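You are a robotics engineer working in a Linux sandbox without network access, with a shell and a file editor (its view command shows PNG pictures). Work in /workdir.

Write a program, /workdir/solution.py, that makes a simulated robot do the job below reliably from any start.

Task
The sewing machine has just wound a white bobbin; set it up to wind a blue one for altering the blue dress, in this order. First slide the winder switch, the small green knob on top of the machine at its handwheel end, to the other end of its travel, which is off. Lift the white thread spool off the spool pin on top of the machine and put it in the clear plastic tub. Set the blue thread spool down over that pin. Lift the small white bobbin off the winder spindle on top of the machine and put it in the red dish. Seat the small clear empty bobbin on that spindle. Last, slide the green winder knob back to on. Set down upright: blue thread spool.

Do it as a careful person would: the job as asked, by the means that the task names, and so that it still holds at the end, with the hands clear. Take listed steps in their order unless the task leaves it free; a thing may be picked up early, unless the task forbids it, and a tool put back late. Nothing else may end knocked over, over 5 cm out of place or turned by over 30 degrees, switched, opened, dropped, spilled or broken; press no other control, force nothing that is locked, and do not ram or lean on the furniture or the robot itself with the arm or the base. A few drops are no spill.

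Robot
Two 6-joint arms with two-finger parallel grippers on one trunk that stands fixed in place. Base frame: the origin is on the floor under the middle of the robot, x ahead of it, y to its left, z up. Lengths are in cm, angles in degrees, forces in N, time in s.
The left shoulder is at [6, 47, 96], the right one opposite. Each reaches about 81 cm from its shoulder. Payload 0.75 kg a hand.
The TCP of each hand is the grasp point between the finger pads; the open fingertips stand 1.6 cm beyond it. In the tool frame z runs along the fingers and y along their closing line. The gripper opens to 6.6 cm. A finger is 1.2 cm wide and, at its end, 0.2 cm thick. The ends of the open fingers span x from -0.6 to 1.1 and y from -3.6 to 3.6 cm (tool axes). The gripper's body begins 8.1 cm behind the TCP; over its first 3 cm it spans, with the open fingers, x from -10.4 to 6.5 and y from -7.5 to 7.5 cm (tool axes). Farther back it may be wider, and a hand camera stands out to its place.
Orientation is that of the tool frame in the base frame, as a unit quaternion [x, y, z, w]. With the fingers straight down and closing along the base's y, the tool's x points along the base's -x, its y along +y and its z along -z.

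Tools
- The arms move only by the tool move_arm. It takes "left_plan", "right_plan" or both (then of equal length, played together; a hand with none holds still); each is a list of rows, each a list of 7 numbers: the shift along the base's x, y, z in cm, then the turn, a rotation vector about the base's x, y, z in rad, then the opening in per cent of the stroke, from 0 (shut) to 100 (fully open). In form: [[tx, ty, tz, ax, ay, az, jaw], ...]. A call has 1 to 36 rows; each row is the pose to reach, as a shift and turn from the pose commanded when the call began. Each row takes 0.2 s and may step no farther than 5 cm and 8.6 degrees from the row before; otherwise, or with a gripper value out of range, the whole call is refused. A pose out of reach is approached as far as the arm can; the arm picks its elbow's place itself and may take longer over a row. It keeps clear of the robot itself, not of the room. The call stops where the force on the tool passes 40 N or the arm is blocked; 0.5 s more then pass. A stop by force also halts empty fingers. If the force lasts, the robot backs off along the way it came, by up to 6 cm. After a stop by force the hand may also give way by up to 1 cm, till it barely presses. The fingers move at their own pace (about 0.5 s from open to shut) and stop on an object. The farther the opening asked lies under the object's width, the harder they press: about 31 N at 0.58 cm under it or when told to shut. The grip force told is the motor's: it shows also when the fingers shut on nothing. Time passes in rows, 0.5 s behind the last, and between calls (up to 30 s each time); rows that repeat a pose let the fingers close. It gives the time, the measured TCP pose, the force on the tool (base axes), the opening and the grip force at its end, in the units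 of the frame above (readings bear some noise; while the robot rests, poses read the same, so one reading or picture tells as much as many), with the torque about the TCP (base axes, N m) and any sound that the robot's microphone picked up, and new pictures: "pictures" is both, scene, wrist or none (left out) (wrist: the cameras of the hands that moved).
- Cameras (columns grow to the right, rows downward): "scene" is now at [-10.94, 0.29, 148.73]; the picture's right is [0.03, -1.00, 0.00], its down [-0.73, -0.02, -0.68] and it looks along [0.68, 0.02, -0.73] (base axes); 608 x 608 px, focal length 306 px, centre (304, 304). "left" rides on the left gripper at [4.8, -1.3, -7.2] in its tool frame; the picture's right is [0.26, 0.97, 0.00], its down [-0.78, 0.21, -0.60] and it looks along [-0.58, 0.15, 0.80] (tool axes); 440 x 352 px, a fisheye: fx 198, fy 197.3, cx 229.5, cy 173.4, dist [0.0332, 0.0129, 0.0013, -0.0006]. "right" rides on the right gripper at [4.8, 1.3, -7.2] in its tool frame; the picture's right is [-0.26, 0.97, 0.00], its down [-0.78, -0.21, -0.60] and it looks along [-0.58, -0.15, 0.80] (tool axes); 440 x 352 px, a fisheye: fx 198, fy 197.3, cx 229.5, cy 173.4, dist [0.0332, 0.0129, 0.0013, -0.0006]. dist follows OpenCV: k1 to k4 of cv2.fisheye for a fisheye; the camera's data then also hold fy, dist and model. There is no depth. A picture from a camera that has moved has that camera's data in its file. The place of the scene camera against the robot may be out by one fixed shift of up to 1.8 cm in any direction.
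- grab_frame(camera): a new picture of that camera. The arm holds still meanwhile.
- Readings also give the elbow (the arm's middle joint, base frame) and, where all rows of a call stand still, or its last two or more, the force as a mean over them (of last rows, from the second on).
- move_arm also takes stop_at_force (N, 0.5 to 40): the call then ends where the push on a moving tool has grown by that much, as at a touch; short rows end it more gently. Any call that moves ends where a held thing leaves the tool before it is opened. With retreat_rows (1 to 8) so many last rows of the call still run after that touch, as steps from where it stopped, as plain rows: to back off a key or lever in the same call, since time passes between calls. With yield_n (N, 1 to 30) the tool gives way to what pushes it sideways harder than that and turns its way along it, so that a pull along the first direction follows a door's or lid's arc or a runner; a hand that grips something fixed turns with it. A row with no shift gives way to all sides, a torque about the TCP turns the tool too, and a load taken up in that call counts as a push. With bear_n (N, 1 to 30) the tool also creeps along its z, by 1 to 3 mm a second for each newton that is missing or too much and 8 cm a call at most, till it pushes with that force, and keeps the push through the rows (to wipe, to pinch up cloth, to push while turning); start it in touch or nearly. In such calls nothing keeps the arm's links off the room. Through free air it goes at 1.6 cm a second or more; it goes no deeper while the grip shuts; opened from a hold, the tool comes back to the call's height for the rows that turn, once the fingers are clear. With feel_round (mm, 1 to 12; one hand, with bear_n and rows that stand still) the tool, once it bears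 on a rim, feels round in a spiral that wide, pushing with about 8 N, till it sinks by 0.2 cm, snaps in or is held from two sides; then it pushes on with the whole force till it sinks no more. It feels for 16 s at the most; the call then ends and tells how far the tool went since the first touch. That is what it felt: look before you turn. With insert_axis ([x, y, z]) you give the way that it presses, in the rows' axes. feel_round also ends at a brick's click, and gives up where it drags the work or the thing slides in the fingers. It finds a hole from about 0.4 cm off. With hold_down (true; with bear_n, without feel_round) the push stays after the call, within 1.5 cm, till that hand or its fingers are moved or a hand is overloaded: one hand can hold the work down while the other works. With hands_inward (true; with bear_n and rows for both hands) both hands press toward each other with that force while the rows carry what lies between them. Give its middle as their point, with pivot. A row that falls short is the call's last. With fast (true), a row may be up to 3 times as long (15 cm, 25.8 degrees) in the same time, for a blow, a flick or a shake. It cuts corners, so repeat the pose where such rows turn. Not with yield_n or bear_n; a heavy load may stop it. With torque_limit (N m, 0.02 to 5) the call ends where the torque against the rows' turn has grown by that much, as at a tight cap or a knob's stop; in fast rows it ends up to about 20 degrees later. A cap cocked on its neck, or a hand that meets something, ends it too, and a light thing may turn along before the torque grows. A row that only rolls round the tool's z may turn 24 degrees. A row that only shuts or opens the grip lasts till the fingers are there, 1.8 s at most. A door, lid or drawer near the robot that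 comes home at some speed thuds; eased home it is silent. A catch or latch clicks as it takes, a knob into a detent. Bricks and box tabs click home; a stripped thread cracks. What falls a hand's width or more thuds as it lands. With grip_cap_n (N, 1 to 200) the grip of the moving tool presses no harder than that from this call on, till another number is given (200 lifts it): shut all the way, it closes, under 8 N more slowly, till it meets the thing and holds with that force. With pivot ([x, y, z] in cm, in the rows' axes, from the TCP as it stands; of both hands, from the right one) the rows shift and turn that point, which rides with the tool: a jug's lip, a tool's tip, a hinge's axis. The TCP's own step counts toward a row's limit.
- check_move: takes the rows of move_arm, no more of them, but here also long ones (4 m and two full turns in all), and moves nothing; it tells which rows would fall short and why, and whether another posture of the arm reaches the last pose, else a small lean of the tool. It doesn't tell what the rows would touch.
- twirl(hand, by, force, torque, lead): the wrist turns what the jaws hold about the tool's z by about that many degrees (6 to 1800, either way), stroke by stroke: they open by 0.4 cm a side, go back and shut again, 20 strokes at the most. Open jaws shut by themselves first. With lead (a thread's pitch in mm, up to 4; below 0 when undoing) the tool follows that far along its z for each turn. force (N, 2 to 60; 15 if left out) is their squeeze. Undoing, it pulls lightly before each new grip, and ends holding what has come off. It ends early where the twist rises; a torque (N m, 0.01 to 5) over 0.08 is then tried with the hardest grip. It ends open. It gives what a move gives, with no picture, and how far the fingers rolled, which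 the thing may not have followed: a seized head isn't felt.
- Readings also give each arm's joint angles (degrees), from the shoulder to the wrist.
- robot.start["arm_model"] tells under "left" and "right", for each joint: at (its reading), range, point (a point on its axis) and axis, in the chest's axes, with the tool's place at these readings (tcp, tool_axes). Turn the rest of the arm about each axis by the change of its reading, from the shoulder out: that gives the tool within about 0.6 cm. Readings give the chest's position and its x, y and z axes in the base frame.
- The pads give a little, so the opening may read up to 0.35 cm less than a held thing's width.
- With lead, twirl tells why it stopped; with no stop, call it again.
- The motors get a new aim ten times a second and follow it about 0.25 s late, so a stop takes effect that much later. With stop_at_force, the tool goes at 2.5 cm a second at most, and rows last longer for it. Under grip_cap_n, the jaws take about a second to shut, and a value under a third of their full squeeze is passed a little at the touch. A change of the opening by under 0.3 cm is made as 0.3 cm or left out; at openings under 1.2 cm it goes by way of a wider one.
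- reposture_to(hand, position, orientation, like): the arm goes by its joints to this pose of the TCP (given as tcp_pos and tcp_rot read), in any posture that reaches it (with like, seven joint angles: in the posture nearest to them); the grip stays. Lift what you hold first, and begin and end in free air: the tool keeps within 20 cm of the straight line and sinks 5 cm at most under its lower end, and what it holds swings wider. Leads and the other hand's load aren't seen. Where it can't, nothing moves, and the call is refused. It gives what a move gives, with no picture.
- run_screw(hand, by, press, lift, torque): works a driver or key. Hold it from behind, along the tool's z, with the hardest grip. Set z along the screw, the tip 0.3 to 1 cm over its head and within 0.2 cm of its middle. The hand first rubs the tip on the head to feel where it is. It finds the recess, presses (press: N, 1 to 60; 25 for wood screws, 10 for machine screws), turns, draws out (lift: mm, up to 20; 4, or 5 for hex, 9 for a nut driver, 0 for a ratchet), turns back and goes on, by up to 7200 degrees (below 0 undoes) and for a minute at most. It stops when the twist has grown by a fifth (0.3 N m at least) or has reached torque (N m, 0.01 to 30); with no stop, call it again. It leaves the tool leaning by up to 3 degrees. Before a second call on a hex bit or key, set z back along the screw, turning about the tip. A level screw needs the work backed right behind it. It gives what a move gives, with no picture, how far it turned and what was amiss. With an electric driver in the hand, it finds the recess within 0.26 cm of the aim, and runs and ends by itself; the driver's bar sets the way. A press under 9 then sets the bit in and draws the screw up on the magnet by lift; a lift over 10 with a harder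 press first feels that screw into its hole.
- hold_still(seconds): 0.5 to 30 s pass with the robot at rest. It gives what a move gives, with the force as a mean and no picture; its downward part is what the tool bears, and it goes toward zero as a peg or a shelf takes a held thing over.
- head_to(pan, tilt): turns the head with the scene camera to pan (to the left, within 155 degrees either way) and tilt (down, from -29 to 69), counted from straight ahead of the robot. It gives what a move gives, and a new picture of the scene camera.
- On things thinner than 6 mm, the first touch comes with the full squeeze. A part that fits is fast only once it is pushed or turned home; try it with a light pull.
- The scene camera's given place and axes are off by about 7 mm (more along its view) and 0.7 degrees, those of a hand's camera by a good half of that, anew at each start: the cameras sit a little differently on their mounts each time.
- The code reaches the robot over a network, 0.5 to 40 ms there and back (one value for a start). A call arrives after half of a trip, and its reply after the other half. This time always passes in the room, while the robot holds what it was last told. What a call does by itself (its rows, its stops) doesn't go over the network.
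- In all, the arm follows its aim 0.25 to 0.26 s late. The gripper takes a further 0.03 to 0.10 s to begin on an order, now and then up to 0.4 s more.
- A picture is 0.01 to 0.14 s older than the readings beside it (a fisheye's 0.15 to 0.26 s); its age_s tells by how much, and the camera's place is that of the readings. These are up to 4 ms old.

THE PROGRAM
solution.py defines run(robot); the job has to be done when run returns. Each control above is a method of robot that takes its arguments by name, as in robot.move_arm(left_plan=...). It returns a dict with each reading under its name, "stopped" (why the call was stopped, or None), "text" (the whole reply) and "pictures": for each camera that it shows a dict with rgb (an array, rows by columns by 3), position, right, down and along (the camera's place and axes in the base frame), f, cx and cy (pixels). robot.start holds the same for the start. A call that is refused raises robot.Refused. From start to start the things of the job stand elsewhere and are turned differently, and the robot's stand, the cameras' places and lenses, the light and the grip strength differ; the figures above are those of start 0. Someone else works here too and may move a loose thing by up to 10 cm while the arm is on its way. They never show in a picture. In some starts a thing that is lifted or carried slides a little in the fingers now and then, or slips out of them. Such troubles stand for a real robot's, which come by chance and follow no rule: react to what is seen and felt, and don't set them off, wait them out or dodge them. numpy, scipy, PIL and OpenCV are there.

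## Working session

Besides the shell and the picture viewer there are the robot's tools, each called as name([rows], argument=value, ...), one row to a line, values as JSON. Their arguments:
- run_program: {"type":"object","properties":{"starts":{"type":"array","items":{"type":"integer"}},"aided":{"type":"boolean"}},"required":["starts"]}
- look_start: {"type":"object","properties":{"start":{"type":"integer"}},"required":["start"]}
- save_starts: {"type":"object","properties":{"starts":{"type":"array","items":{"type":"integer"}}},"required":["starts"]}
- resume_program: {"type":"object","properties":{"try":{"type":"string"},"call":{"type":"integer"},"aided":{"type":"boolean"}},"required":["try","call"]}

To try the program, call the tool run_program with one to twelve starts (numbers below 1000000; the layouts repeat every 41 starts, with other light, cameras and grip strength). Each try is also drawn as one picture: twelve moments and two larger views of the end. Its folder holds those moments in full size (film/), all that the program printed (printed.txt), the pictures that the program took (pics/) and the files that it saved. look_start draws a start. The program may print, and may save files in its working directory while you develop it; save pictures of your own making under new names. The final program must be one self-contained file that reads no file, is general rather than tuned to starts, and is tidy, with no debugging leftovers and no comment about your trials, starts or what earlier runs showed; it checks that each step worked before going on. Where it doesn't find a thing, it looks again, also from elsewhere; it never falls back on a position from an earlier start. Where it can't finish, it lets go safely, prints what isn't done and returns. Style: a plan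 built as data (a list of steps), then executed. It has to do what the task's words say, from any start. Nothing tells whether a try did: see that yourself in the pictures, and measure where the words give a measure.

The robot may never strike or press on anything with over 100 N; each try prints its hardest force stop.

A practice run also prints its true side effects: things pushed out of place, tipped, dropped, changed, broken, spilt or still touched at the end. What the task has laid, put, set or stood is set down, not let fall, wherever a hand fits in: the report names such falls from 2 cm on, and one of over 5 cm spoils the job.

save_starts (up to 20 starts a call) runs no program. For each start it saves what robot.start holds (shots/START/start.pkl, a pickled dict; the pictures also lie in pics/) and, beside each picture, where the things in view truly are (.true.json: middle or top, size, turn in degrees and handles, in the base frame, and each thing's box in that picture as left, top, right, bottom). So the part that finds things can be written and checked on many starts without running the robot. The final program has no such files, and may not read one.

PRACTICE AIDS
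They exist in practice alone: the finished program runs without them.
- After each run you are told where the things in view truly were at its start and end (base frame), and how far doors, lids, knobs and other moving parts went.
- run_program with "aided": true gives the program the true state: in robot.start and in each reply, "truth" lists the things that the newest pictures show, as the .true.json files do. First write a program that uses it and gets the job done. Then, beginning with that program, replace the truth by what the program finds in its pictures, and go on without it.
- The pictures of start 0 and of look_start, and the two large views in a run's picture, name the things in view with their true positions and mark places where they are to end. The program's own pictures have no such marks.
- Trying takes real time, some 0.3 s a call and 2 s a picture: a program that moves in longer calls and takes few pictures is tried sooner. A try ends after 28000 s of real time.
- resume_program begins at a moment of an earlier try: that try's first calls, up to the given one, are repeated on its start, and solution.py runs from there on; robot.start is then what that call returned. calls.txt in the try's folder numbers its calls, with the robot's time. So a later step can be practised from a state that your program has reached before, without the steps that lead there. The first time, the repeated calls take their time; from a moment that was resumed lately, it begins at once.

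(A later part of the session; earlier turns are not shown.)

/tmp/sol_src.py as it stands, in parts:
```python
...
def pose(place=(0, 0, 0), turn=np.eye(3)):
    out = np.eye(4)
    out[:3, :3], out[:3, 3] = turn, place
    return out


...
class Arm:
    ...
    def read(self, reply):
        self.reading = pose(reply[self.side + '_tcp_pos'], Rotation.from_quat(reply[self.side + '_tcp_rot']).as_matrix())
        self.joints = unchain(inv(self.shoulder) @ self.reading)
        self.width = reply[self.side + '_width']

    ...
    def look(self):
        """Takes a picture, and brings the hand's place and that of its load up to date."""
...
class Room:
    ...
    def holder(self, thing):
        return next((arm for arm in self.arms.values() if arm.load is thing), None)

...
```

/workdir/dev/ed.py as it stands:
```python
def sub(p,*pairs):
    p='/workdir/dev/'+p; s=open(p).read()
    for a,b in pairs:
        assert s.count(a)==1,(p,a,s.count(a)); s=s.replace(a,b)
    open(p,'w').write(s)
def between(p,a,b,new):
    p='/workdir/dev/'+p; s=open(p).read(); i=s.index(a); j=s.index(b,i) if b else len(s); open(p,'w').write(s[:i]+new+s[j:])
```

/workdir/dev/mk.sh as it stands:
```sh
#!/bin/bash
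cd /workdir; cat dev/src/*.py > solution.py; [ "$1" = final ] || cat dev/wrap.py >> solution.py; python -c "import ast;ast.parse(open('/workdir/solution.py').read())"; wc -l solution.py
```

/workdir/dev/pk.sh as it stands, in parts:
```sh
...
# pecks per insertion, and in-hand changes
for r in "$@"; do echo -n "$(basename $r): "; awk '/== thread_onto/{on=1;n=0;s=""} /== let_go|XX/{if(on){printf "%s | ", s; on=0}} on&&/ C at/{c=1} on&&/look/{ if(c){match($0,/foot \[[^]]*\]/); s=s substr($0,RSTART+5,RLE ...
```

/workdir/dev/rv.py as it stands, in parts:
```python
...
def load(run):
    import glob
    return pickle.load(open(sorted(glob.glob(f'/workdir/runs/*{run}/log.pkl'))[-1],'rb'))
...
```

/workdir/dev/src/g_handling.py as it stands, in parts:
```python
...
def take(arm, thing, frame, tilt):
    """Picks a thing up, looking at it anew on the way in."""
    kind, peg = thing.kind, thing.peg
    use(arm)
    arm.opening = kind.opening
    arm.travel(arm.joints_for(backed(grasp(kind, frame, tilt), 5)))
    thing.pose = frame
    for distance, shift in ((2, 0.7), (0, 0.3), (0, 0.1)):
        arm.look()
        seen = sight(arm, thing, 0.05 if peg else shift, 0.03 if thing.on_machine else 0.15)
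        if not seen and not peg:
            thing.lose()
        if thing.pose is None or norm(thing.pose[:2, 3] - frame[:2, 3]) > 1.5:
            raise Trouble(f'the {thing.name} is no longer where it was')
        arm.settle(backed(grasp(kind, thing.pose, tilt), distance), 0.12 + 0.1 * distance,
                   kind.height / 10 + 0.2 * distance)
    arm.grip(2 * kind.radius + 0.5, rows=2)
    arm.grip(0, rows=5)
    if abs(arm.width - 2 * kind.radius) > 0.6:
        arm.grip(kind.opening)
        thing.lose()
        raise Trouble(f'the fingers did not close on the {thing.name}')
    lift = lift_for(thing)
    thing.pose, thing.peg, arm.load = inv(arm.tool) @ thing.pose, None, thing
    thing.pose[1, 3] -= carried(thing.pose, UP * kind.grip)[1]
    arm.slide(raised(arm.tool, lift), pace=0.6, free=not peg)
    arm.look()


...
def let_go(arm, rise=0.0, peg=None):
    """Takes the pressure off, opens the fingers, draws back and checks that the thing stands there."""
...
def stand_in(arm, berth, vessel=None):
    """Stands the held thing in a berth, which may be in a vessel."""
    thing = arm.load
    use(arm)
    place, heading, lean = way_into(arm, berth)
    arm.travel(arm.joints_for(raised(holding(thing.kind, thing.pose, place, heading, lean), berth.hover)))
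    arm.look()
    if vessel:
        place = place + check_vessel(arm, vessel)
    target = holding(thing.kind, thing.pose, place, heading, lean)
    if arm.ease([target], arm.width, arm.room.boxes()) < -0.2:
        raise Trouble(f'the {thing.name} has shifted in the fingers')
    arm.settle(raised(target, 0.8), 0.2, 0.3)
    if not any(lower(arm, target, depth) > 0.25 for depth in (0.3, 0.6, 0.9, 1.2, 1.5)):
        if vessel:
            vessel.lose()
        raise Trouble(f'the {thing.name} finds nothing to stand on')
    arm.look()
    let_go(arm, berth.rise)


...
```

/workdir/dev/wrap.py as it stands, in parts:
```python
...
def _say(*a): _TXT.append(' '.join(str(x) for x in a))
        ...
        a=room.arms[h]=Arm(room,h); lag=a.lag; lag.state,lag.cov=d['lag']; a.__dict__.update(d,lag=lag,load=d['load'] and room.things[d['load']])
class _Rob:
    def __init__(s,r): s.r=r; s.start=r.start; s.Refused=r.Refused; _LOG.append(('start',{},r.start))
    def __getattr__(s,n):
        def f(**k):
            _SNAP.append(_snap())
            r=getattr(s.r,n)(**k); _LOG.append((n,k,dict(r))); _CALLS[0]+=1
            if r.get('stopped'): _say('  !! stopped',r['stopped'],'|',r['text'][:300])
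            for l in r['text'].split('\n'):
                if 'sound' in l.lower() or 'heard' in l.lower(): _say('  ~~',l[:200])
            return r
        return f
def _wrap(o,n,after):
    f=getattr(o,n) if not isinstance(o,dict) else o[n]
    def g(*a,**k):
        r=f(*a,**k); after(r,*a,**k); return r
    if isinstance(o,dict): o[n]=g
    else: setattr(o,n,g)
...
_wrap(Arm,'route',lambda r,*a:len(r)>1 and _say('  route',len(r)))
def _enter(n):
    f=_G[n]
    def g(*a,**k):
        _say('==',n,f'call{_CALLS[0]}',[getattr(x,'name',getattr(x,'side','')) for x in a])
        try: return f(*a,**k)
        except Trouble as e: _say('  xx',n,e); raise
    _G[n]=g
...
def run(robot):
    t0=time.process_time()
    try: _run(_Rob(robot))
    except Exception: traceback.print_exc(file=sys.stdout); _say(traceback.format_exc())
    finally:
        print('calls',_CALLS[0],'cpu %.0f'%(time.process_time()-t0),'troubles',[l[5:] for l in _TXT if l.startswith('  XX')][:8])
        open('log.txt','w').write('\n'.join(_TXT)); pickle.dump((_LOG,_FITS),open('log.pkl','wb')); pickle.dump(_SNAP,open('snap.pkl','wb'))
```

```bash
cd /workdir; awk '/== take.*clear bobbin/{on=1} /== read_switch/{on=0} on' runs/011_start29/log.txt | grep -v "machine share" | sed 's/off \[[^]]*\] left \[[^]]*\] \[[^]]*\]//; s/dq \[[^]]*\]//; s/  */ /g' | cut -c1-170 | head -120
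```

```text
== take call120 ['right', 'clear bobbin', '', '']
 route 2
 r call122 t293 n53 at [ 2.05 -13.05 6.07] err [ 0.09 -0.42 -0.24] w 3.59 F [-8.3, -0.8, -0.6]
 look False tool [ 2.05 -13.05 6.07] 
 fit#103 call123 pale/pale/pale/lit/dark share 0.99 n 78 moved [-0.05 0.18 -0.09] [-0. -0. 0.]
 sight clear bobbin True [ 1.78 -8.94 -0.09]
 r call124 t296 n5 at [ 1.76 -11.02 3.56] err [-0.02 -0.14 0.05] w 3.59 F [-7.3, -1.9, -0.7]
 look True tool [ 1.74 -11.1 3.39] 
 fit#105 call125 pale/pale/pale/lit/dark share 0.89 n 98 moved [ 0.07 -0.02 -0.23] [-0. 0. -0.]
 sight clear bobbin True [ 1.8 -8.87 -0.32]
 r call126 t298 n4 at [ 1.89 -9.95 1.6 ] err [ 0.09 -0.34 0.11] w 3.54 F [5.2, -1.8, -1.4]
 r call127 t300 n2 at [ 1.87 -9.86 1.51] err [ 0.07 -0.25 0.02] w 3.56 F [-1.6, -4.8, 0.3]
 r call128 t302 n2 at [ 1.91 -9.87 1.56] err [ 0.11 -0.26 0.07] w 3.56 F [9.7, -3.1, -1.6]
 r call129 t303 n2 at [ 1.9 -9.85 1.53] err [ 0.1 -0.24 0.04] w 3.56 F [-8.2, -4.1, 2.0]
 r call130 t305 n2 at [ 2. -9.78 1.51] err [ 0.2 -0.17 0.02] w 3.54 F [6.6, -3.7, 0.7]
 look False tool [ 2. -9.78 1.52] 
 fit#108 call131 pale/pale/pale/lit/dark share 0.87 n 106 moved [0.11 0.01 0.02] [ 0. 0. -0.]
 sight clear bobbin True [ 1.8 -8.76 -0.3 ]
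 r call132 t307 n2 at [ 2. -9.76 1.53] err [ 0.2 -0.25 0.03] w 3.56 F [-8.1, -6.3, 2.5]
 r call133 t308 n2 at [ 2. -9.76 1.54] err [ 0.2 -0.25 0.04] w 3.56 F [-7.8, -4.1, 1.6]
 r call134 t310 n2 at [ 2.01 -9.73 1.51] err [ 0.21 -0.22 0.01] w 3.56 F [-1.6, -5.0, 0.1]
 r call135 t311 n2 at [ 1.97 -9.74 1.5 ] err [ 0.17 -0.23 -0. ] w 3.59 F [-3.0, -4.9, 0.8]
 r call136 t313 n2 at [ 1.92 -9.73 1.5 ] err [ 0.12 -0.22 -0. ] w 3.59 F [-6.6, -7.1, 1.5]
 grip call137 2.55 -> 2.59 0.0
 grip call138 0 -> 1.86 32.9
 r call139 t318 n4 at [ 1.36 -8.49 2.94] err [-0.32 0.49 -0.19] w 1.86 F [-1.9, -0.1, -2.0]
 fit#109 call140 pale/pale/pale/lit/dark share 0.89 n 106 moved [-0.06 0.01 0.19] [ 0.02 -0.51 -0. ]
 look True tool [ 1.35 -8.49 2.93] load clear bobbin grip [0.87 0.01 1.09] tilt 44.6 foot [ 1.33 -8.33 1.19] axis [ 0.22 -0.57]
== stand_in call140 ['right', '']
 way (array([ 1., -35., 0.]), -40, 0)
 route 3
 r call142 t338 n58 at [ 0.57 -34.2 4.48] err [-0.32 0.71 -0.26] w 1.78 F [-4.7, -0.4, -2.1]
 fit#111 call143 pale/pale/pale/lit/dark share 0.89 n 106 moved [-0.31 -0.01 -0.06] [-0.01 -0.57 0. ]
 look False tool [ 0.6 -34.23 4.59] load clear bobbin grip [ 1.14 -0. 0.92] tilt 44.0 foot [ 0.45 -34.12 2.79] axis [0.11 0.2 ]
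 r call144 t340 n3 at [ 0.91 -34.67 2.45] err [-0.23 0.44 -0.16] w 1.78 F [-5.2, -2.2, 0.0]
 r call145 t342 n2 at [ 1.16 -34.82 2.56] err [ 0.02 0.29 -0.05] w 1.78 F [-4.2, -1.5, -1.4]
 r call146 t343 n2 at [ 1.05 -34.94 2.52] err [-0.09 0.17 -0.09] w 1.78 F [-6.8, -0.9, -0.5]
 r call147 t346 n5 C at [ 1.3 -34.97 1.69] err [0.15 0.14 0.19] w 1.78 F [-3.3, -1.9, 0.9]
 r call148 t347 n3 C at [ 1.45 -35.21 1.64] err [ 0.3 -0.1 0.44] w 1.78 F [-4.1, -2.5, 2.8]
 fit#113 call149 pale/pale/pale/lit/dark share 0.82 n 107 moved [-0.08 0.01 0.04] [-0.45 0.93 -0. ]
 look False tool [ 1.45 -35.21 1.64] load clear bobbin grip [1.16 0.01 0.83] tilt 45.0 foot [ 1.26 -35.05 -0.12] axis [0.61 0.04]
== let_go call149 ['right', '']
 r call150 t349 n1 C at [ 1.48 -35.16 1.66] err [0.03 0.05 0.02] w 1.78 F [-2.2, 0.6, -2.6]
 grip call151 2.45 -> 2.48 0.0
 grip call152 3.6 -> 3.56 0.0
 r call153 t354 n5 at [ 0.12 -33.79 4.41] err [0.16 0.31 0.07] w 3.59 F [-0.8, 0.6, 1.0]
 look False tool [ 0.12 -33.79 4.41] 
 fit#116 call154 pale/pale/pale/lit/dark share 1.00 n 96 moved [ 0.21 -0.1 -0.2 ] [-0. 0. 0.]
 sight clear bobbin True [ 1.47 -35.14 -0.2 ]
 best_grasp right clear bobbin 0.54 (40, 25)
== take call154 ['right', 'clear bobbin', '', '']
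 route 3
 r call156 t367 n52 at [ -0.07 -36.52 7.33] err [-0.01 -0.09 0.21] w 3.59 F [0.3, -1.3, -2.5]
 look False tool [ -0.07 -36.52 7.33] 
 fit#118 call157 pale/pale/pale/lit/dark share 1.00 n 89 moved [-0.03 -0.12 0.11] [-0. -0. -0.]
 sight clear bobbin True [ 1.52 -35.26 -0.09]
 r call158 t369 n5 at [ 0.8 -35.68 4.18] err [-0.02 0.17 0.16] w 3.59 F [2.2, -0.1, -0.1]
 look False tool [ 0.8 -35.68 4.18] 
 fit#120 call159 pale/pale/pale/lit/dark share 0.99 n 111 moved [-0.01 0.07 0.04] [-0. -0. -0.]
 sight clear bobbin True [ 1.47 -35.21 -0.06]
 r call160 t371 n3 at [ 1.42 -35.39 1.85] err [ 0.1 -0.05 -0.06] w 3.59 F [-1.2, 0.2, -3.6]
 look False tool [ 1.42 -35.39 1.85] 
 fit#122 call161 pale/pale/pale/lit/dark share 1.00 n 132 moved [ 0. -0.04 -0.02] [-0. -0. 0.]
 sight clear bobbin True [ 1.5 -35.24 -0.08]
 grip call162 2.55 -> 2.59 0.1
 grip call163 0 -> 1.81 33.1
 r call164 t376 n4 at [ 1.56 -35.51 3.54] err [ 0.15 -0.05 0.21] w 1.81 F [-1.1, 0.7, -0.5]
 fit#123 call165 pale/pale/pale/lit/dark share 0.88 n 86 moved [-0.1 0.01 0.06] [ 0.05 -0.47 -0. ]
 look False tool [ 1.56 -35.51 3.54] load clear bobbin grip [0.54 0.01 1.4 ] tilt 24.6 foot [ 1.65 -35.43 1.69] axis [-0.8 -0.44]
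== thread_onto call165 ['right', '']
 way (array([ 0. , 0. , 28.4]), 50, 0)
 route 2
 r call166 t384 n32 at [ 0.18 -0.13 33.28] err [ 0.23 -0.06 -0.16] w 1.78 F [9.2, 7.6, 5.2]
 fit#125 call167 pale/pale/pale/lit/dark share 0.88 n 94 moved [-0.01 -0.01 -0.36] [ 0.08 -1.27 0. ]
 look True tool [ 0.14 -0.15 33.34] load clear bobbin grip [ 0.71 -0. 1.71] tilt 23.3 foot [ 0.2 -0.1 31.14] axis [-0.88 -0.91]
 r call168 t386 n2 at [-0.1 -0.03 33.2 ] err [-0.07 -0.02 0.3 ] w 1.78 F [-7.3, -5.0, -5.3]
 r call169 t388 n2 at [ 0.01 0.19 32.65] err [ 0.03 0.2 -0.25] w 1.78 F [9.6, 6.3, 4.6]
 r call170 t390 n2 at [ 0.04 -0.07 32.79] err [ 0.06 -0.06 -0.11] w 1.78 F [17.6, 10.5, 9.8]
 r call171 t391 n2 at [-0.2 0.13 33.11] err [-0.17 0.14 0.21] w 1.78 F [-14.7, -9.2, -11.2]
 r call172 t393 n2 at [ 0.15 -0.26 32.92] err [ 0.17 -0.25 0.02] w 1.78 F [-12.8, -8.6, -10.7]
 fit#127 call173 pale/pale/pale/lit/dark share 0.85 n 94 moved [ 0.05 -0.01 -0.04] [-0.03 -0.38 0. ]
 look True tool [ 0.16 -0.26 32.92] load clear bobbin grip [ 0.68 -0.02 1.76] tilt 22.9 foot [ 0.22 -0.23 30.68] axis [-0.19 -0.25]
 r call174 t395 n2 at [-0.17 -0.03 32.94] err [-0.12 0. 0.25] w 1.78 F [-13.4, -8.8, -11.7]
 r call175 t396 n2 at [-0.06 -0.11 32.42] err [-0.01 -0.08 -0.27] w 1.78 F [-8.4, -6.0, -8.0]
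 r call176 t398 n2 at [-0.15 0.07 32.87] err [-0.1 0.1 0.18] w 1.78 F [-1.2, 0.9, -1.7]
 r call177 t399 n2 at [ 0.05 0.04 32.34] err [ 0.11 0.07 -0.35] w 1.78 F [12.5, 8.3, 5.4]
 r call178 t401 n2 at [-0.04 -0.03 32.77] err [0.02 0. 0.08] w 1.78 F [8.9, 5.7, 5.0]
 fit#129 call179 pale/pale/pale/lit/dark share 0.85 n 95 moved [ 0.02 -0.01 -0.01] [-0.02 -0.39 0. ]
 look True tool [-0.02 -0.03 32.78] load clear bobbin grip [ 0.67 -0.02 1.78] tilt 22.5 foot [ 0.06 0.01 30.52] axis [-0.59 -0.46]
 r call180 t404 n6 C at [-0.09 -0.04 31.76] err [-0.03 -0.01 0.21] w 1.78 F [-6.4, -3.4, -7.8]
 fit#131 call181 pale/pale/pale/lit/dark share 0.87 n 95 moved [ 0.01 -0.01 0. ] [-0.11 -0.51 -0. ]
 look True tool [-0.08 -0.02 31.76] load clear bobbin grip [ 0.67 -0.03 1.78] tilt 22.0 foot [ 0.01 0.02 29.51] axis [-0.86 -0.47]
 r call182 t407 n7 C at [-0. -0.03 30.67] err [ 0.06 -0. 0.41] w 1.78 F [14.7, 8.0, 10.6]
== let_go call182 ['right']
 r call183 t408 n1 C at [-0.01 -0.03 30.69] err [-0.01 0. 0.02] w 1.78 F [0.2, -0.3, -2.3]
 grip call184 2.45 -> 2.48 0.0
 grip call185 3.6 -> 3.59 0.0
 r call186 t412 n5 at [-0.65 -0.83 33.9 ] err [ 0.02 -0.04 -0.05] w 3.59 F [-10.9, -7.6, -10.7]
 look True tool [-0.65 -0.84 33.89] 
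 fit#134 call187 pale/pale/pale/lit/metal share 0.92 n 74 moved [ 0.02 -0. -0.05] [0. 0. 0.]
 sight clear bobbin True [ 0.02 -0. 28.35]
 choose (90, 25)
 route 2
 r call188 t418 n20 at [-0.61 -4.58 34.53] err [ 0.09 -0.2 0.09] w 3.29 F [-4.3, -0.9, -2.4]
```

```bash
cd /workdir; for s in 011_start28 011_start18 010_start12; do echo "## $s"; awk '/== stand_in.*tub/{on=1} /== search.*blue/{on=0} on' runs/$s/log.txt | sed 's/off \[[^]]*\] left \[[^]]*\] \[[^]]*\]//; s/dq \[[^]]*\]//; s/  */ /g' | cut -c1-170; done
```

```text
## 011_start28
== stand_in call54 ['left', '', 'tub']
 way (array([-2.98, 64.83, 0.4 ]), -40, 20)
 route 2
 l call55 t141 n30 at [-2.49 64.54 11.42] err [ 0.06 0.04 -0.12] w 2.69 F [-2.0, -2.0, -4.3]
 fit#45 call56 pale/lit/dark share 0.97 n 90 moved [ 0.06 0.02 -0.05] [ 0.31 0.57 -0. ]
 fit#46 call56 machine share 0.45 n 131 moved 0.68 [-0.51 0.15 -0.2 ]
 fit#47 call56 machine share 0.45 n 132 moved 0.8 [-0.59 0.26 -0.19]
 look False tool [-2.53 64.54 11.45] load white spool grip [ 0.17 -0.03 1.05] tilt 61.0 foot [-2.89 64.89 7.73] axis [ 14.69 -13.73]
 fit#48 call56 pale share 0.97 n 103 moved [ 0.24 -0.3 -0.12] [0. 0. 0.1]
 sight tub True [-2.6 64.84 -0.12]
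 l call57 t144 n8 at [-2.22 64.63 5.46] err [-0. 0.07 0.16] w 2.69 F [2.0, -0.3, -0.7]
 l call58 t146 n6 C at [-2.17 64.57 4.51] err [0.05 0.02 0.31] w 2.69 F [-3.4, -1.1, 0.9]
 fit#49 call59 pale/lit/dark share 0.25 n 88 moved [0.04 0.02 0. ] [ 0.11 -0.28 0. ]
 fit#50 call59 pale/lit/dark share 0.66 n 59 moved [-0.02 0.01 1.81] [-0.1 -0.27 0. ]
 fit#51 call59 pale/lit/dark share 0.20 n 41 moved [-1.93 -0.01 3.48] [-0.03 66.32 0. ]
 fit#52 call59 machine share 0.32 n 77 moved 0.67 [-0.49 -0.11 -0.23]
 fit#53 call59 machine share 0.48 n 73 moved 1.27 [-0.93 0.52 -0.08]
 look False tool [-2.17 64.57 4.51] load white spool grip [-1.39 -0.02 0.14] tilt 60.8 foot [-2.08 64.46 2.49] axis [ 14.71 -12.09]
== let_go call59 ['left', '']
 l call60 t148 n1 C at [-2.15 64.58 4.53] err [0.02 0.01 0.02] w 2.69 F [0.6, -1.2, -0.8]
 grip call61 3.26 -> 3.28 0.0
 grip call62 4.4 -> 4.4 0.1
 l call63 t153 n5 at [-1.99 64.66 8.53] err [ 0.09 0.1 -0.09] w 4.4 F [7.3, 1.5, -4.4]
 l call64 t155 n5 at [-3.31 65.72 11.29] err [-0.01 -0.03 -0.04] w 4.4 F [0.2, -1.5, -1.7]
 fit#54 call65 machine share 0.61 n 71 moved 0.71 [-0.5 -0.12 -0.27]
 look True tool [-3.5 65.91 11.14] 
 fit#55 call65 pale/lit/dark share 1.00 n 91 moved [-0.54 0.57 -0.29] [-0. -0. -0.]
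 sight white spool True [-2.61 65.03 0.11]
 fit#56 call65 pale share 0.92 n 129 moved [ 0.21 0.2 -0.14] [ 0. -0. 0.11]
 sight tub True [-2.62 65.12 -0.26]
## 011_start18
== stand_in call51 ['left', '', 'tub']
 way (array([-7.51, 57.96, 0.4 ]), -80, 14)
 route 2
 l call52 t137 n29 at [-7.37 57.78 11.53] err [ 0.06 0.28 -0.05] w 2.67 F [4.1, 0.7, -1.7]
 fit#43 call53 pale/lit/dark share 0.80 n 185 moved [ 0.15 0.01 -0.07] [ 0.21 -2.33 0. ]
 fit#44 call53 machine share 0.78 n 74 moved 0.25 [-0.21 0.18 -0.1 ]
 look True tool [-7.43 57.9 11.45] load white spool grip [ 0.37 -0.01 0.97] tilt 48.0 foot [-7.44 58.24 7.51] axis [ 1.18 -11.69]
 fit#45 call53 pale share 0.99 n 104 moved [ 0.23 0.28 -0.17] [ 0. -0. 0.45]
 sight tub True [-7.34 58.28 -0.17]
 l call54 t140 n8 at [-7.46 57.93 5.28] err [-0.21 0.13 -0.02] w 2.67 F [-3.6, 0.3, -1.9]
 l call55 t142 n2 at [-7.08 57.82 5.39] err [0.17 0.02 0.09] w 2.67 F [1.8, -0.2, -1.6]
 l call56 t144 n6 C at [-7.13 57.8 4.52] err [0.12 0.01 0.32] w 2.67 F [-5.4, -1.5, 1.4]
 fit#46 call57 pale/lit/dark share 0.66 n 185 moved [ 0.04 0. -0.01] [0.01 0.07 0. ]
 fit#47 call57 pale/lit/dark share 0.84 n 81 moved [-0.03 0. 0.78] [-0.03 5.03 -0. ]
 fit#48 call57 machine share 0.72 n 67 moved 0.15 [0.13 0.08 0.02]
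 look True tool [-7.06 57.82 4.52] load white spool grip [-0.36 -0.01 0.62] tilt 53.0 foot [-7.09 58.14 1.37] axis [ 2.76 -18.28]
== let_go call57 ['left', '']
 l call58 t146 n1 C at [-7.06 57.83 4.53] err [0. 0.01 0.01] w 2.67 F [-0.2, -0.9, -2.7]
 grip call59 3.26 -> 3.27 0.1
 grip call60 4.4 -> 4.36 0.2
 l call61 t150 n6 at [-7.12 57.78 8.39] err [-0.08 -0.02 -0.16] w 4.36 F [0.7, -0.3, -3.9]
 l call62 t152 n5 at [-7.44 59.24 11.29] err [-0.05 0.04 -0.11] w 4.36 F [0.9, -0.3, -4.2]
 fit#49 call63 machine share 0.56 n 178 moved 0.27 [-0.07 0.11 0.11]
 look True tool [-7.43 59.46 11.22] 
 fit#50 call63 pale/lit/dark share 0.90 n 99 moved [ 0.01 0.44 -0.19] [ 0. -0. 0.]
 sight white spool True [-7.09 58.58 0.21]
 fit#51 call63 pale share 0.98 n 136 moved [ 0.19 0.15 -0.07] [ 0. -0. -0.3]
 sight tub True [-7.19 58.47 -0.24]
## 010_start12
== stand_in call29 ['left', '', 'tub']
 way (array([-0.48, 73.72, 0.4 ]), 50, 20)
 route 2
 l call31 t106 n36 at [ 0.16 74.24 11.82] err [0.21 0.02 0.14] w 2.69 F [-0.5, 1.5, -0.9]
 fit#29 call32 pale/lit/dark share 0.84 n 93 moved [-0.07 -0.02 0.02] [-0.22 0.84 0. ]
 fit#30 call32 machine share 0.00 n 0 moved 0.0 [0. 0. 0.]
 look False tool [ 0.13 74.26 11.81] load white spool grip [ 0.28 -0.01 0.97] tilt 57.2 foot [-0.28 73.72 8.06] axis [12.33 15.6 ]
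 fit#31 call32 pale share 0.95 n 102 moved [ 0.24 0.23 -0.34] [ 0. 0. -0.64]
 sight tub True [-0.79 73.84 -0.35]
 l call33 t109 n9 at [-0.43 74.23 5.25] err [-0.06 -0.12 0.15] w 2.69 F [-1.4, -2.1, 1.3]
 l call34 t112 n6 C at [-0.15 74.36 4.26] err [0.21 0.02 0.26] w 2.69 F [3.8, 0.7, 0.9]
 fit#32 call35 pale/lit/dark share 0.72 n 87 moved [0.19 0.01 0.23] [ 0.02 -0.94 0. ]
 fit#33 call35 pale/lit/dark share 0.77 n 78 moved [0.26 0.01 0.47] [ 0.13 -3.24 0. ]
 fit#34 call35 machine share 0.00 n 0 moved 0.0 [-0. 0. -0.]
 look False tool [-0.15 74.36 4.26] load white spool grip [-0.16 0.01 0.79] tilt 53.9 foot [-0.29 74.18 0.85] axis [10.11 12.48]
== let_go call35 ['left', '']
 l call36 t113 n1 C at [-0.19 74.35 4.23] err [-0.04 -0.01 -0.03] w 2.69 F [0.2, 0.1, -1.3]
 grip call37 3.26 -> 3.3 0.1
 grip call38 4.4 -> 4.38 0.1
 l call39 t118 n5 at [-0.07 74.26 8.09] err [ 0.13 -0.08 -0.15] w 4.38 F [7.3, 2.0, -2.9]
 l call40 t120 n5 at [-1.04 73. 11.08] err [ 0.03 -0.06 0.07] w 4.38 F [0.9, 0.2, -2.7]
 fit#35 call41 machine share 0.00 n 0 moved 0.0 [ 0. -0. -0.]
 look False tool [-1.04 73. 11.08] 
 fit#36 call41 pale/lit/dark share 1.00 n 93 moved [-0.29 -0.3 -0.38] [-0. 0. 0.]
 sight white spool True [-0.58 73.87 0.02]
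 fit#37 call41 pale share 0.92 n 130 moved [-0.06 -0.1 -0.08] [ 0. -0. -0.27]
 sight tub True [-0.67 73.83 -0.42]
```

```bash
cd /workdir; ls shots | tr '\n' ' '; ls shots/4 shots/4/pics; python - <<'E'
import json,glob,re,numpy as np
for r in sorted(glob.glob('runs/01[01]_*')):
    s=int(r.split('start')[1]); T=[]
    for f in glob.glob(f'shots/{s}/**/*.true.json',recursive=True):
        d=json.load(open(f)); T+=d if isinstance(d,list) else d.get('things',[])
    if s==4: print(T[1])
    break
E
```

```text
0 1 10 11 12 13 14 15 16 17 18 19 2 20 21 22 23 24 25 26 27 28 29 3 4 5 6 7 8 9 shots/4:
pics
start.pkl

shots/4/pics:
000_left.json
000_left.png
000_left.true.json
000_right.json
000_right.png
000_right.true.json
000_scene.json
000_scene.png
000_scene.true.json
```

```bash
cd /workdir; python - <<'E'
import sys; sys.path.insert(0,'dev')
from ed import *
sub('src/g_handling.py',("    arm.look()\n    let_go(arm, berth.rise)","    let_go(arm, berth.rise)"))
sub('wrap.py',("            r=getattr(s.r,n)(**k); _LOG","            cut=n=='move_arm' and _drop(k)\n            r=getattr(s.r,n)(**k)\n            if cut: r=dict(r,stopped='injected slip')\n            _LOG"),
("class _Rob:",'''_FAULTS=[]
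def _pop_faults():
    d='/workdir/dev/faults'
    for f in sorted(os.listdir(d)) if os.path.isdir(d) else ():
        try: os.rename(f'{d}/{f}',f'/workdir/dev/used/{f}')
        except OSError as e: print('fault queue',e); continue
        _FAULTS.extend(eval(open(f'/workdir/dev/used/{f}').read())); print('faults',_FAULTS); return
_HELD={}
def _drop(k):
    """('drop',name,side,cm of path since the grasp)"""
    for a in _ROOM[0].arms.values() if _ROOM else ():
        rows=k.get(a.side+'_plan')
        if not rows: continue
        if not a.load: _HELD[a.side]=0; continue
        P=np.array([[0,0,0]]+[r[:3] for r in rows]); run=_HELD.get(a.side,0)+np.cumsum(norm(np.diff(P,axis=0),axis=1)); _HELD[a.side]=run[-1]
        for f in _FAULTS:
            if f[:3]==('drop',a.load.name,a.side) and run[-1]>f[3] and a.opening==0:
                _FAULTS.remove(f); i=int(np.argmax(run>f[3])); r=rows[i][:6]
                k[a.side+'_plan']=rows[:i+1][:28]+[r+[100*(a.width+.7)/6.6]]*3+[r+[0]]*4; _say('  INJECT',f); return True
def _shift(where,room):
    """('move',name,where,dx,dy): the belief is put beside the truth"""
    for f in list(_FAULTS):
        if f[0]=='move' and f[2]==where and room.things[f[1]].pose is not None and not room.holder(room.things[f[1]]):
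            _FAULTS.remove(f); t=room.things[f[1]]; t.pose=pose((f[3],f[4],0))@t.pose; _say('  INJECT',f)
class _Rob:'''),
("def _enter(n):","_wrap(_G,'search',lambda r,room,t:_shift('search',room))\n_wrap(_G,'stand_in',lambda r,a,*x:_shift('stand_in',a.room))\ndef _enter(n):"),
("    t0=time.process_time()\n","    t0=time.process_time(); _pop_faults()\n"))
E
mkdir -p dev/faults dev/used; cat > dev/fq.sh <<'E'
#!/bin/bash
# queue one fault list per argument
rm -f /workdir/dev/faults/*; i=10; for f in "$@"; do echo "[$f]" > /workdir/dev/faults/$i; i=$((i+1)); done; chmod -R a+rwx /workdir/dev/faults /workdir/dev/used
E
chmod +x dev/fq.sh; dev/mk.sh
dev/fq.sh "('move','tub','search',3,-7),('move','blue spool','search',-6,-5),('move','dish','search',5,5),('move','clear bobbin','search',-5,6),('move','white spool','stand_in',0,6)" \
 "('drop','white spool','right',3),('drop','blue spool','right',1.2),('drop','white bobbin','right',1.2),('drop','clear bobbin','right',1.2)" \
 "('drop','white spool','left',1.2),('drop','blue spool','right',6),('drop','white bobbin','right',3.5),('drop','clear bobbin','right',6)"
```

```text
1594 solution.py
```

run_program(starts=[45,46,47])

```text
start 45: the program ran to its end; ended at 420 s after 167 calls; force stops 0; side effects: none; picture: runs/012_start45/film.png
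truly, at the start (base frame, cm): winder switch middle [51.0, -17.2, 104.9], slid to 1.4 (shut 0.0, open 1.4); thread spool middle [53.0, -6.0, 106.4], turned -90.0 degrees; notions tub middle [39.2, 59.2, 78.5], turned -4.0 degrees; thread spool middle [56.6, -39.6, 78.1], turned -73.0 degrees; spool pin top [53.0, -6.0, 104.3], turned -90.0 degrees; wound bobbin middle [51.0, -14.5, 105.0], turned -90.0 degrees; pin dish middle [42.7, -39.4, 77.5], turned -48.0 degrees; empty bobbin middle [55.1, -34.6, 76.6], turned 174.0 degrees; bobbin winder top [51.0, -14.5, 104.4], turned -90.0 degrees; handwheel middle [51.5, -22.1, 98.8], turned to -0.0 degrees (shut 0.0, open 360.0); stitch pattern dial middle [43.8, -14.3, 98.1], turned to 0.0 degrees (shut 0.0, open 90.0); stitch length dial middle [43.8, -14.3, 90.5], turned to 0.0 degrees (shut 0.0, open 180.0)
truly, at the end (base frame, cm): winder switch middle [51.0, -17.2, 104.9], slid to 1.4 (shut 0.0, open 1.4); thread spool middle [39.3, 60.0, 78.5], turned 34.0 degrees; notions tub middle [39.3, 59.2, 78.5], turned -4.0 degrees; thread spool middle [53.0, -5.9, 106.4], turned -69.0 degrees; spool pin top [53.0, -6.0, 104.3], turned -90.0 degrees; wound bobbin middle [42.9, -39.3, 79.0], turned -97.0 degrees; pin dish middle [42.7, -39.4, 77.5], turned -48.0 degrees; empty bobbin middle [51.0, -14.5, 105.0], turned 164.0 degrees; bobbin winder top [51.0, -14.5, 104.4], turned -90.0 degrees; handwheel middle [51.5, -22.1, 98.8], turned to 0.0 degrees (shut 0.0, open 360.0); stitch pattern dial middle [43.8, -14.2, 98.1], turned to 0.0 degrees (shut 0.0, open 90.0); stitch length dial middle [43.8, -14.2, 90.5], turned to 0.0 degrees (shut 0.0, open 180.0)
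truly, parts that move: winder switch slides from 0 (shut) to 14 (open) mm: 14 at the start, -0 to 14 on the way, 14 at the end; handwheel turns from 0 (shut) to 360 (open) degrees: -0 at the start, -0 to -0 on the way, 0 at the end; stitch pattern dial turns from 0 (shut) to 90 (open) degrees: 0 at the start, 0 to 0 on the way, 0 at the end; stitch length dial turns from 0 (shut) to 180 (open) degrees: 0 at the start, 0 to 0 on the way, 0 at the end; reverse lever slides from 0 (shut) to 12 (open) mm: -0 at the start, -0 to -0 on the way, -0 at the end; presser foot lever turns from 0 (shut) to 20 (open) degrees: 19.9 at the start, 19.6 to 19.9 on the way, 19.6 at the end; needle slides from 0 (shut) to 29 (open) mm: 0.9 at the start, 0.9 to 1.2 on the way, 1.2 at the end; winder spindle turns from 0 (shut) to 360 (open) degrees: -0 at the start, -3.9 to -0 on the way, -3.9 at the end
faults [('drop', 'white spool', 'right', 3), ('drop', 'blue spool', 'right', 1.2), ('drop', 'white bobbin', 'right', 1.2), ('drop', 'clear bobbin', 'right', 1.2)]
done: the machine is set up to wind the blue bobbin
calls 167 cpu 118 troubles ['c25 the white spool left the fingers', 'c54 the white spool is no longer where it was', 'c91 the right arm stopped: injected slip', 'c118 the right arm stopped: injected slip', 'c138 the right arm stopped: injected slip']

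start 46: the program ran to its end; ended at 450 s after 198 calls; force stops 0; side effects: none; picture: runs/012_start46/film.png
truly, at the start (base frame, cm): winder switch middle [51.0, -17.2, 104.9], slid to 1.4 (shut 0.0, open 1.4); thread spool middle [53.0, -6.0, 106.4], turned -90.0 degrees; notions tub middle [44.7, 51.9, 78.5], turned 9.0 degrees; thread spool middle [55.4, -25.7, 78.1], turned -161.0 degrees; spool pin top [53.0, -6.0, 104.3], turned -90.0 degrees; wound bobbin middle [51.0, -14.5, 105.0], turned -90.0 degrees; pin dish middle [39.4, -42.4, 77.5], turned 32.0 degrees; empty bobbin middle [52.1, -37.8, 76.6], turned -133.0 degrees; bobbin winder top [51.0, -14.5, 104.4], turned -90.0 degrees; handwheel middle [51.5, -22.1, 98.8], turned to -0.0 degrees (shut 0.0, open 360.0); stitch pattern dial middle [43.8, -14.3, 98.1], turned to 0.0 degrees (shut 0.0, open 90.0); stitch length dial middle [43.8, -14.3, 90.5], turned to 0.0 degrees (shut 0.0, open 180.0)
truly, at the end (base frame, cm): thread spool middle [45.1, 52.1, 78.5], turned -101.0 degrees; notions tub middle [45.0, 51.8, 78.5], turned 9.0 degrees; thread spool middle [53.1, -6.0, 106.4], turned 178.0 degrees; spool pin top [53.0, -6.0, 104.3], turned -90.0 degrees; wound bobbin middle [39.6, -42.5, 79.0], turned -87.0 degrees; pin dish middle [39.4, -42.4, 77.5], turned 32.0 degrees; empty bobbin middle [51.0, -14.5, 105.0], turned -62.0 degrees; bobbin winder top [51.0, -14.5, 104.4], turned -90.0 degrees; handwheel middle [51.5, -22.1, 98.8], turned to -0.0 degrees (shut 0.0, open 360.0); stitch pattern dial middle [43.8, -14.3, 98.1], turned to 0.0 degrees (shut 0.0, open 90.0); stitch length dial middle [43.8, -14.3, 90.5], turned to 0.0 degrees (shut 0.0, open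 180.0)
truly, parts that move: winder switch slides from 0 (shut) to 14 (open) mm: 14 at the start, -0 to 14 on the way, 14 at the end; handwheel turns from 0 (shut) to 360 (open) degrees: -0 at the start, -0 to -0 on the way, -0 at the end; stitch pattern dial turns from 0 (shut) to 90 (open) degrees: 0 at the start, 0 to 0 on the way, 0 at the end; stitch length dial turns from 0 (shut) to 180 (open) degrees: 0 at the start, 0 to 0 on the way, 0 at the end; reverse lever slides from 0 (shut) to 12 (open) mm: -0 at the start, -0 to -0 on the way, -0 at the end; presser foot lever turns from 0 (shut) to 20 (open) degrees: 19.9 at the start, 19.6 to 19.9 on the way, 19.6 at the end; bobbin cover slides from 0 (shut) to 38 (open) mm: 0 at the start, 0 to 0 on the way, 0 at the end; power switch slides from 0 (shut) to 14 (open) mm: -0 at the start, -0 to -0 on the way, -0 at the end
faults [('drop', 'white spool', 'left', 1.2), ('drop', 'blue spool', 'right', 6), ('drop', 'white bobbin', 'right', 3.5), ('drop', 'clear bobbin', 'right', 6)]
done: the machine is set up to wind the blue bobbin
calls 198 cpu 115 troubles ['c49 the left arm stopped: injected slip', 'c79 the blue spool left the fingers', 'c122 the white bobbin left the fingers', 'c156 the clear bobbin left the fingers']

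start 47: the program ran to its end; ended at 570 s after 216 calls; force stops 0; side effects: none; picture: runs/012_start47/film.png
truly, at the start (base frame, cm): winder switch middle [51.0, -17.2, 104.9], slid to 1.4 (shut 0.0, open 1.4); thread spool middle [53.0, -6.0, 106.4], turned -90.0 degrees; notions tub middle [44.4, 34.9, 78.5], turned 102.0 degrees; thread spool middle [49.5, -25.1, 78.1], turned 3.0 degrees; spool pin top [53.0, -6.0, 104.3], turned -90.0 degrees; wound bobbin middle [51.0, -14.5, 105.0], turned -90.0 degrees; pin dish middle [44.2, -37.8, 77.5], turned 176.0 degrees; empty bobbin middle [56.4, -37.1, 76.6], turned -139.0 degrees; bobbin winder top [51.0, -14.5, 104.4], turned -90.0 degrees; handwheel middle [51.5, -22.1, 98.8], turned to -0.0 degrees (shut 0.0, open 360.0); stitch pattern dial middle [43.8, -14.3, 98.1], turned to 0.0 degrees (shut 0.0, open 90.0); stitch length dial middle [43.8, -14.3, 90.5], turned to 0.0 degrees (shut 0.0, open 180.0)
truly, at the end (base frame, cm): winder switch middle [51.0, -17.2, 104.9], slid to 1.4 (shut 0.0, open 1.4); thread spool middle [44.6, 34.8, 78.5], turned -17.0 degrees; notions tub middle [44.7, 34.8, 78.5], turned 102.0 degrees; thread spool middle [53.0, -6.1, 106.4], turned 43.0 degrees; spool pin top [53.0, -6.0, 104.3], turned -90.0 degrees; wound bobbin middle [44.8, -37.9, 79.0], turned 164.0 degrees; pin dish middle [44.2, -37.8, 77.5], turned 176.0 degrees; empty bobbin middle [51.0, -14.5, 105.0], turned -129.0 degrees; bobbin winder top [51.0, -14.5, 104.4], turned -90.0 degrees; handwheel middle [51.5, -22.1, 98.8], turned to -0.0 degrees (shut 0.0, open 360.0); stitch pattern dial middle [43.8, -14.3, 98.1], turned to 0.0 degrees (shut 0.0, open 90.0); stitch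 length dial middle [43.8, -14.3, 90.5], turned to 0.0 degrees (shut 0.0, open 180.0)
truly, parts that move: winder switch slides from 0 (shut) to 14 (open) mm: 14 at the start, -0 to 14 on the way, 14 at the end; handwheel turns from 0 (shut) to 360 (open) degrees: -0 at the start, -0 to -0 on the way, -0 at the end; stitch pattern dial turns from 0 (shut) to 90 (open) degrees: 0 at the start, 0 to 0 on the way, 0 at the end; stitch length dial turns from 0 (shut) to 180 (open) degrees: 0 at the start, 0 to 0 on the way, 0 at the end; reverse lever slides from 0 (shut) to 12 (open) mm: -0 at the start, -0 to -0 on the way, -0 at the end; presser foot lever turns from 0 (shut) to 20 (open) degrees: 19.9 at the start, 19.7 to 19.9 on the way, 19.7 at the end; start button slides from 0 (shut) to 2 (open) mm: -0 at the start, -0 to -0 on the way, -0 at the end; power switch slides from 0 (shut) to 14 (open) mm: -0 at the start, -0 to -0 on the way, -0 at the end
faults [('move', 'tub', 'search', 3, -7), ('move', 'blue spool', 'search', -6, -5), ('move', 'dish', 'search', 5, 5), ('move', 'clear bobbin', 'search', -5, 6), ('move', 'white spool', 'stand_in', 0, 6)]
done: the machine is set up to wind the blue bobbin
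calls 216 cpu 176 troubles ['c43 the white spool is no longer where it was', 'c66 the tub is no longer where it was', 'c86 the blue spool is no longer where it was', 'c93 the blue spool is no longer where it was', 'c142 the dish is no longer where it was', 'c160 the clear bobbin is no longer where it was']
```

```bash
cd /workdir; python - <<'E'
import sys; sys.path.insert(0,'dev')
from ed import *
between('wrap.py',"def _pop_faults():","_HELD={}","""def _pop_faults(start):
    if _SETS:
        dice=np.random.default_rng(int(start['pictures']['scene']['rgb'].sum())); f=_SETS[dice.integers(len(_SETS))]
        _FAULTS.extend(f(dice) if callable(f) else f); print('faults',_FAULTS)
""")
sub('wrap.py',("_pop_faults()\n","_pop_faults(robot.start)\n"))
E
rm -rf dev/faults dev/used dev/fq.sh; echo "_SETS=[]" > dev/sets.py
cat > dev/mk.sh <<'E'
#!/bin/bash
cd /workdir; cat dev/src/*.py > solution.py; [ "$1" = final ] || cat dev/wrap.py dev/sets.py >> solution.py; python -c "import ast;ast.parse(open('/workdir/solution.py').read())"; wc -l solution.py
E
cat > dev/lg.sh <<'E'
#!/bin/bash
# lg.sh run from-pattern to-pattern [grep -E filter]
awk "/$2/{on=1} /$3/{if(on)exit} on" /workdir/runs/$1/log.txt | grep -E "${4:-.}" | sed 's/off \[[^]]*\] left \[[^]]*\] \[[^]]*\]//; s/dq \[[^]]*\]//; s/array//g; s/  */ /g' | cut -c1-170
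E
chmod +x dev/lg.sh; dev/lg.sh 012_start45 "== stand_in" "== stand_in.*tub" "^==|spot|sight|XX|best|pale"; echo; dev/lg.sh 012_start47 "== take.*blue" "== thread" "^==|spot|sight|XX|best|blue/"
```

```text
== stand_in call38 ['right', '']
 fit#43 call40 pale/lit/dark share 0.94 n 182 moved [ 0. -0.02 -0. ] [-0.13 0.11 -0. ]
== let_go call43 ['right', '']
 fit#46 call48 pale/lit/dark share 0.92 n 165 moved [0.02 0.03 0.01] [ 0. -0. 0.]
 sight white spool True [-0.71 14.33 28.15]
 best_grasp left white spool 0.08 (-50, 50)
== take call48 ['left', 'white spool', '', '']
 fit#50 call54 pale/lit/dark share 0.26 n 136 moved [-0.25 1.52 0. ] [-0. -0. -0.]
 sight white spool False [-0.71 14.33 28.15]
 XX c54 the white spool is no longer where it was
== search call55 ['', 'white spool']
== look_at call55 ['right', '', '']
 fit#52 call58 pale/lit/metal share 0.21 n 80 moved [ 0.01 -0.03 -0.02] [ 0. 0. -0.]
 fit#53 call58 pale/lit/dark share 0.94 n 63 moved [-0.12 0.05 -0. ] [ 0. -0. -0.]
 fit#54 call58 pale/lit/dark share 0.27 n 71 moved [-0.01 0.04 0. ] [-0. -0. -0.]
 fit#55 call58 pale/lit/dark share 0.44 n 18 moved [-0.01 -0.07 -0. ] [ 0. -0. -0.]
 fit#56 call58 pale/lit/dark share 0.35 n 43 moved [-0.09 0.08 0. ] [-0. 0. -0.]
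 fit#57 call58 pale/dark/dark share 0.31 n 65 moved [-0.01 -0.29 0.09] [-0.37 -0. 0. ]
 fit#58 call58 pale/dark/dark share 0.51 n 53 moved [-0. 0.07 0.05] [ 1.88 -0. -0. ]
 fit#59 call58 pale/dark/dark share 0.55 n 49 moved [ 0. 0.09 -0.07] [-0.26 0. 0. ]
 fit#60 call58 pale/dark/dark share 0.63 n 52 moved [-0. 0.24 0.08] [-7.02 0. -0. ]
 spot white spool [-0.71 14.33 28.14] True (([-2.67, 23.07, 28.14]), ([-0., -0., 1.]), False)
 best_grasp left white spool 0.44 (-40, 30)
== take call58 ['left', 'white spool', '', '']
 fit#62 call61 pale/lit/dark share 0.85 n 103 moved [-0.07 0.09 0. ] [-0. 0. -0.]
 sight white spool True [-2.67 23.19 28.14]
 fit#64 call63 pale/lit/dark share 0.73 n 161 moved [-0.05 0. 0.01] [-0. -0. -0.]
 sight white spool True [-2.71 23.22 28.15]
 fit#66 call65 pale/lit/dark share 0.76 n 217 moved [-0.02 0.01 -0. ] [ 0. -0. 0.]
 sight white spool True [-2.72 23.24 28.15]
 fit#67 call69 pale/lit/dark share 0.79 n 165 moved [-0.03 -0.01 0.04] [-0.01 -0.15 -0. ]

== take call83 ['right', 'blue spool', '', '']
 fit#123 call86 pale/blue/pale/lit/dark share 0.22 n 184 moved [ 1.93 -0.57 0.3 ] [0. 0. 0.]
 sight blue spool False [ -7.4 -15.66 -0. ]
 XX c86 the blue spool is no longer where it was
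== search call87 ['', 'blue spool']
== look_at call87 ['right', '', '']
 fit#125 call90 pale/blue/pale/lit/dark share 0.15 n 40 moved [ 0.05 -0.06 0. ] [0. 0. 0.]
 fit#126 call90 pale/blue/pale/lit/dark share 0.03 n 40 moved [-0.03 -0.08 0. ] [ 0. -0. 0.]
 fit#127 call90 pale/blue/pale/lit/dark share 0.18 n 39 moved [-0.01 -0.06 0. ] [ 0. -0. 0.]
 fit#128 call90 pale/blue/pale/lit/dark share 0.18 n 39 moved [-0.01 0.01 -0. ] [-0. -0. 0.]
 fit#129 call90 pale/blue/pale/dark/dark share 0.18 n 68 moved [ 0. -0.01 -0.11] [ 0.15 -0. -0. ]
 fit#130 call90 pale/blue/pale/dark/dark share 0.23 n 64 moved [-0. 0.01 0.15] [-2.1 -0. 0. ]
 fit#131 call90 pale/blue/pale/dark/dark share 0.13 n 79 moved [-0. 0.02 0.08] [-2.98 -0. 0. ]
 fit#132 call90 pale/blue/pale/dark/dark share 0.18 n 73 moved [-0. 0.11 0.26] [-3.28 -0. -0. ]
 fit#133 call90 pale/blue/pale/lit/dark share 1.00 n 38 moved [ 0.06 -0.02 0. ] [ 0. 0. -0.]
 fit#134 call90 pale/blue/pale/lit/dark share 1.00 n 38 moved [-0.19 -0.02 -0. ] [ 0. -0. -0.]
 fit#135 call90 pale/blue/pale/lit/dark share 0.32 n 37 moved [-0.23 0.08 -0. ] [-0. -0. 0.]
 fit#136 call90 pale/blue/pale/lit/dark share 0.28 n 36 moved [-0.17 0. -0. ] [ 0. -0. -0.]
 fit#137 call90 pale/blue/pale/dark/dark share 0.43 n 58 moved [-0. -0.29 -0.15] [ 0.76 -0. 0. ]
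 fit#138 call90 pale/blue/pale/dark/dark share 0.33 n 67 moved [-0. -0.1 0.06] [ 2.37 -0. 0. ]
 fit#139 call90 pale/blue/pale/dark/dark share 0.40 n 57 moved [-0. -0.34 -0.13] [ 3.98 -0. 0. ]
 fit#140 call90 pale/blue/pale/dark/dark share 0.32 n 75 moved [ 0. -0.03 -0.19] [ 0.83 -0. 0. ]
 spot blue spool [ -7.4 -15.66 0. ] True (([ -1.43, -10.64, 0. ]), ([ 0., -0., 1.]), False)
 best_grasp right blue spool -0.27 (50, 50)
== take call90 ['right', 'blue spool', '', '']
 fit#143 call93 pale/blue/pale/lit/dark share 0.17 n 190 moved [ 0.06 -2.95 0.09] [ 0. 0. -0.]
 sight blue spool False [ -1.43 -10.64 0. ]
 XX c93 the blue spool is no longer where it was
== search call94 ['', 'blue spool']
== look_at call94 ['right', '', '']
 fit#145 call96 pale/blue/pale/lit/dark share 0.14 n 42 moved [ 0.08 -0.04 0. ] [0. 0. 0.]
 fit#146 call96 pale/blue/pale/lit/dark share 0.20 n 41 moved [-0.05 -0.13 0. ] [ 0. -0. -0.]
 fit#147 call96 pale/blue/pale/lit/dark share 0.03 n 35 moved [-0.02 -0.07 0. ] [ 0. -0. 0.]
 fit#148 call96 pale/blue/pale/lit/dark share 0.03 n 34 moved [-0.02 0.02 -0. ] [-0. -0. 0.]
 fit#149 call96 pale/blue/pale/dark/dark share 0.13 n 71 moved [ 0. 0. -0.12] [-0.22 -0. -0. ]
 fit#150 call96 pale/blue/pale/dark/dark share 0.16 n 100 moved [-0. -0.01 -0.22] [0.33 0. 0. ]
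 fit#151 call96 pale/blue/pale/dark/dark share 0.17 n 86 moved [-0. -0. 0.08] [-3.31 -0. 0. ]
 fit#152 call96 pale/blue/pale/dark/dark share 0.13 n 68 moved [-0. -0.01 0.03] [-1.66 -0. -0. ]
 fit#153 call96 pale/blue/pale/lit/dark share 1.00 n 39 moved [ 0.18 -0.03 0. ] [0. 0. 0.]
 fit#154 call96 pale/blue/pale/lit/dark share 0.62 n 32 moved [-0.2 -0.21 -0. ] [ 0. -0. 0.]
 fit#155 call96 pale/blue/pale/lit/dark share 0.53 n 40 moved [-0.05 0.18 0. ] [-0. -0. 0.]
 fit#156 call96 pale/blue/pale/lit/dark share 0.26 n 38 moved [-0.28 0.17 -0.01] [-0. -0. -0.]
 fit#157 call96 pale/blue/pale/dark/dark share 0.28 n 58 moved [-0. -0.04 0.01] [ 1.66 -0. -0. ]
 fit#158 call96 pale/blue/pale/dark/dark share 0.31 n 83 moved [-0. 0.1 0.07] [-1.97 -0. -0. ]
 fit#159 call96 pale/blue/pale/dark/dark share 0.40 n 47 moved [-0. -0. 0.35] [ 0.52 -0. -0. ]
 fit#160 call96 pale/blue/pale/dark/dark share 0.24 n 88 moved [-0. 0.07 0.24] [-1.68 -0. 0. ]
 fit#161 call96 pale/blue/pale/lit/dark share 0.00 n 0 moved [-0. 0. -0.] [-0. 0. -0.]
 fit#162 call96 pale/blue/pale/dark/dark share 0.00 n 0 moved [-0. 0. 0.] [0. 0. 0.]
 fit#163 call96 pale/blue/pale/dark/dark share 0.00 n 0 moved [ 0. 0. -0.] [ 0. -0. 0.]
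 fit#164 call96 pale/blue/pale/dark/dark share 0.00 n 0 moved [ 0. -0. 0.] [ 0. -0. 0.]
 spot blue spool [ -1.43 -10.64 0. ] True (([ -7.55, -13.41, 0. ]), ([ 0., -0., 1.]), False)
 best_grasp right blue spool 0.41 (-10, 50)
== take call96 ['right', 'blue spool', '', '']
 fit#166 call99 pale/blue/pale/lit/dark share 0.90 n 209 moved [-0.36 -0.05 -0.1 ] [ 0. -0. 0.]
 sight blue spool True [ -7.91 -13.4 -0.1 ]
 fit#168 call101 pale/blue/pale/lit/dark share 0.80 n 256 moved [ 0.11 -0.01 -0.11] [ 0. -0. 0.]
 sight blue spool True [ -7.79 -13.43 -0.21]
 fit#170 call103 pale/blue/pale/lit/dark share 0.83 n 304 moved [0.05 0.05 0. ] [-0. -0. -0.]
 sight blue spool True [ -7.73 -13.39 -0.21]
 fit#171 call107 pale/blue/pale/lit/dark share 0.91 n 232 moved [-0.02 0.01 0.04] [ 0.19 -0.11 0. ]
```

```bash
cd /workdir; cat > dev/sets.py <<'E'
_SETS=[lambda d:[('drop','blue spool','right',round(d.uniform(9,20))),('drop','clear bobbin','right',round(d.uniform(9,20))),('drop','white bobbin','right',round(d.uniform(30,50)))]]
E
dev/mk.sh
```

```text
1593 solution.py
```

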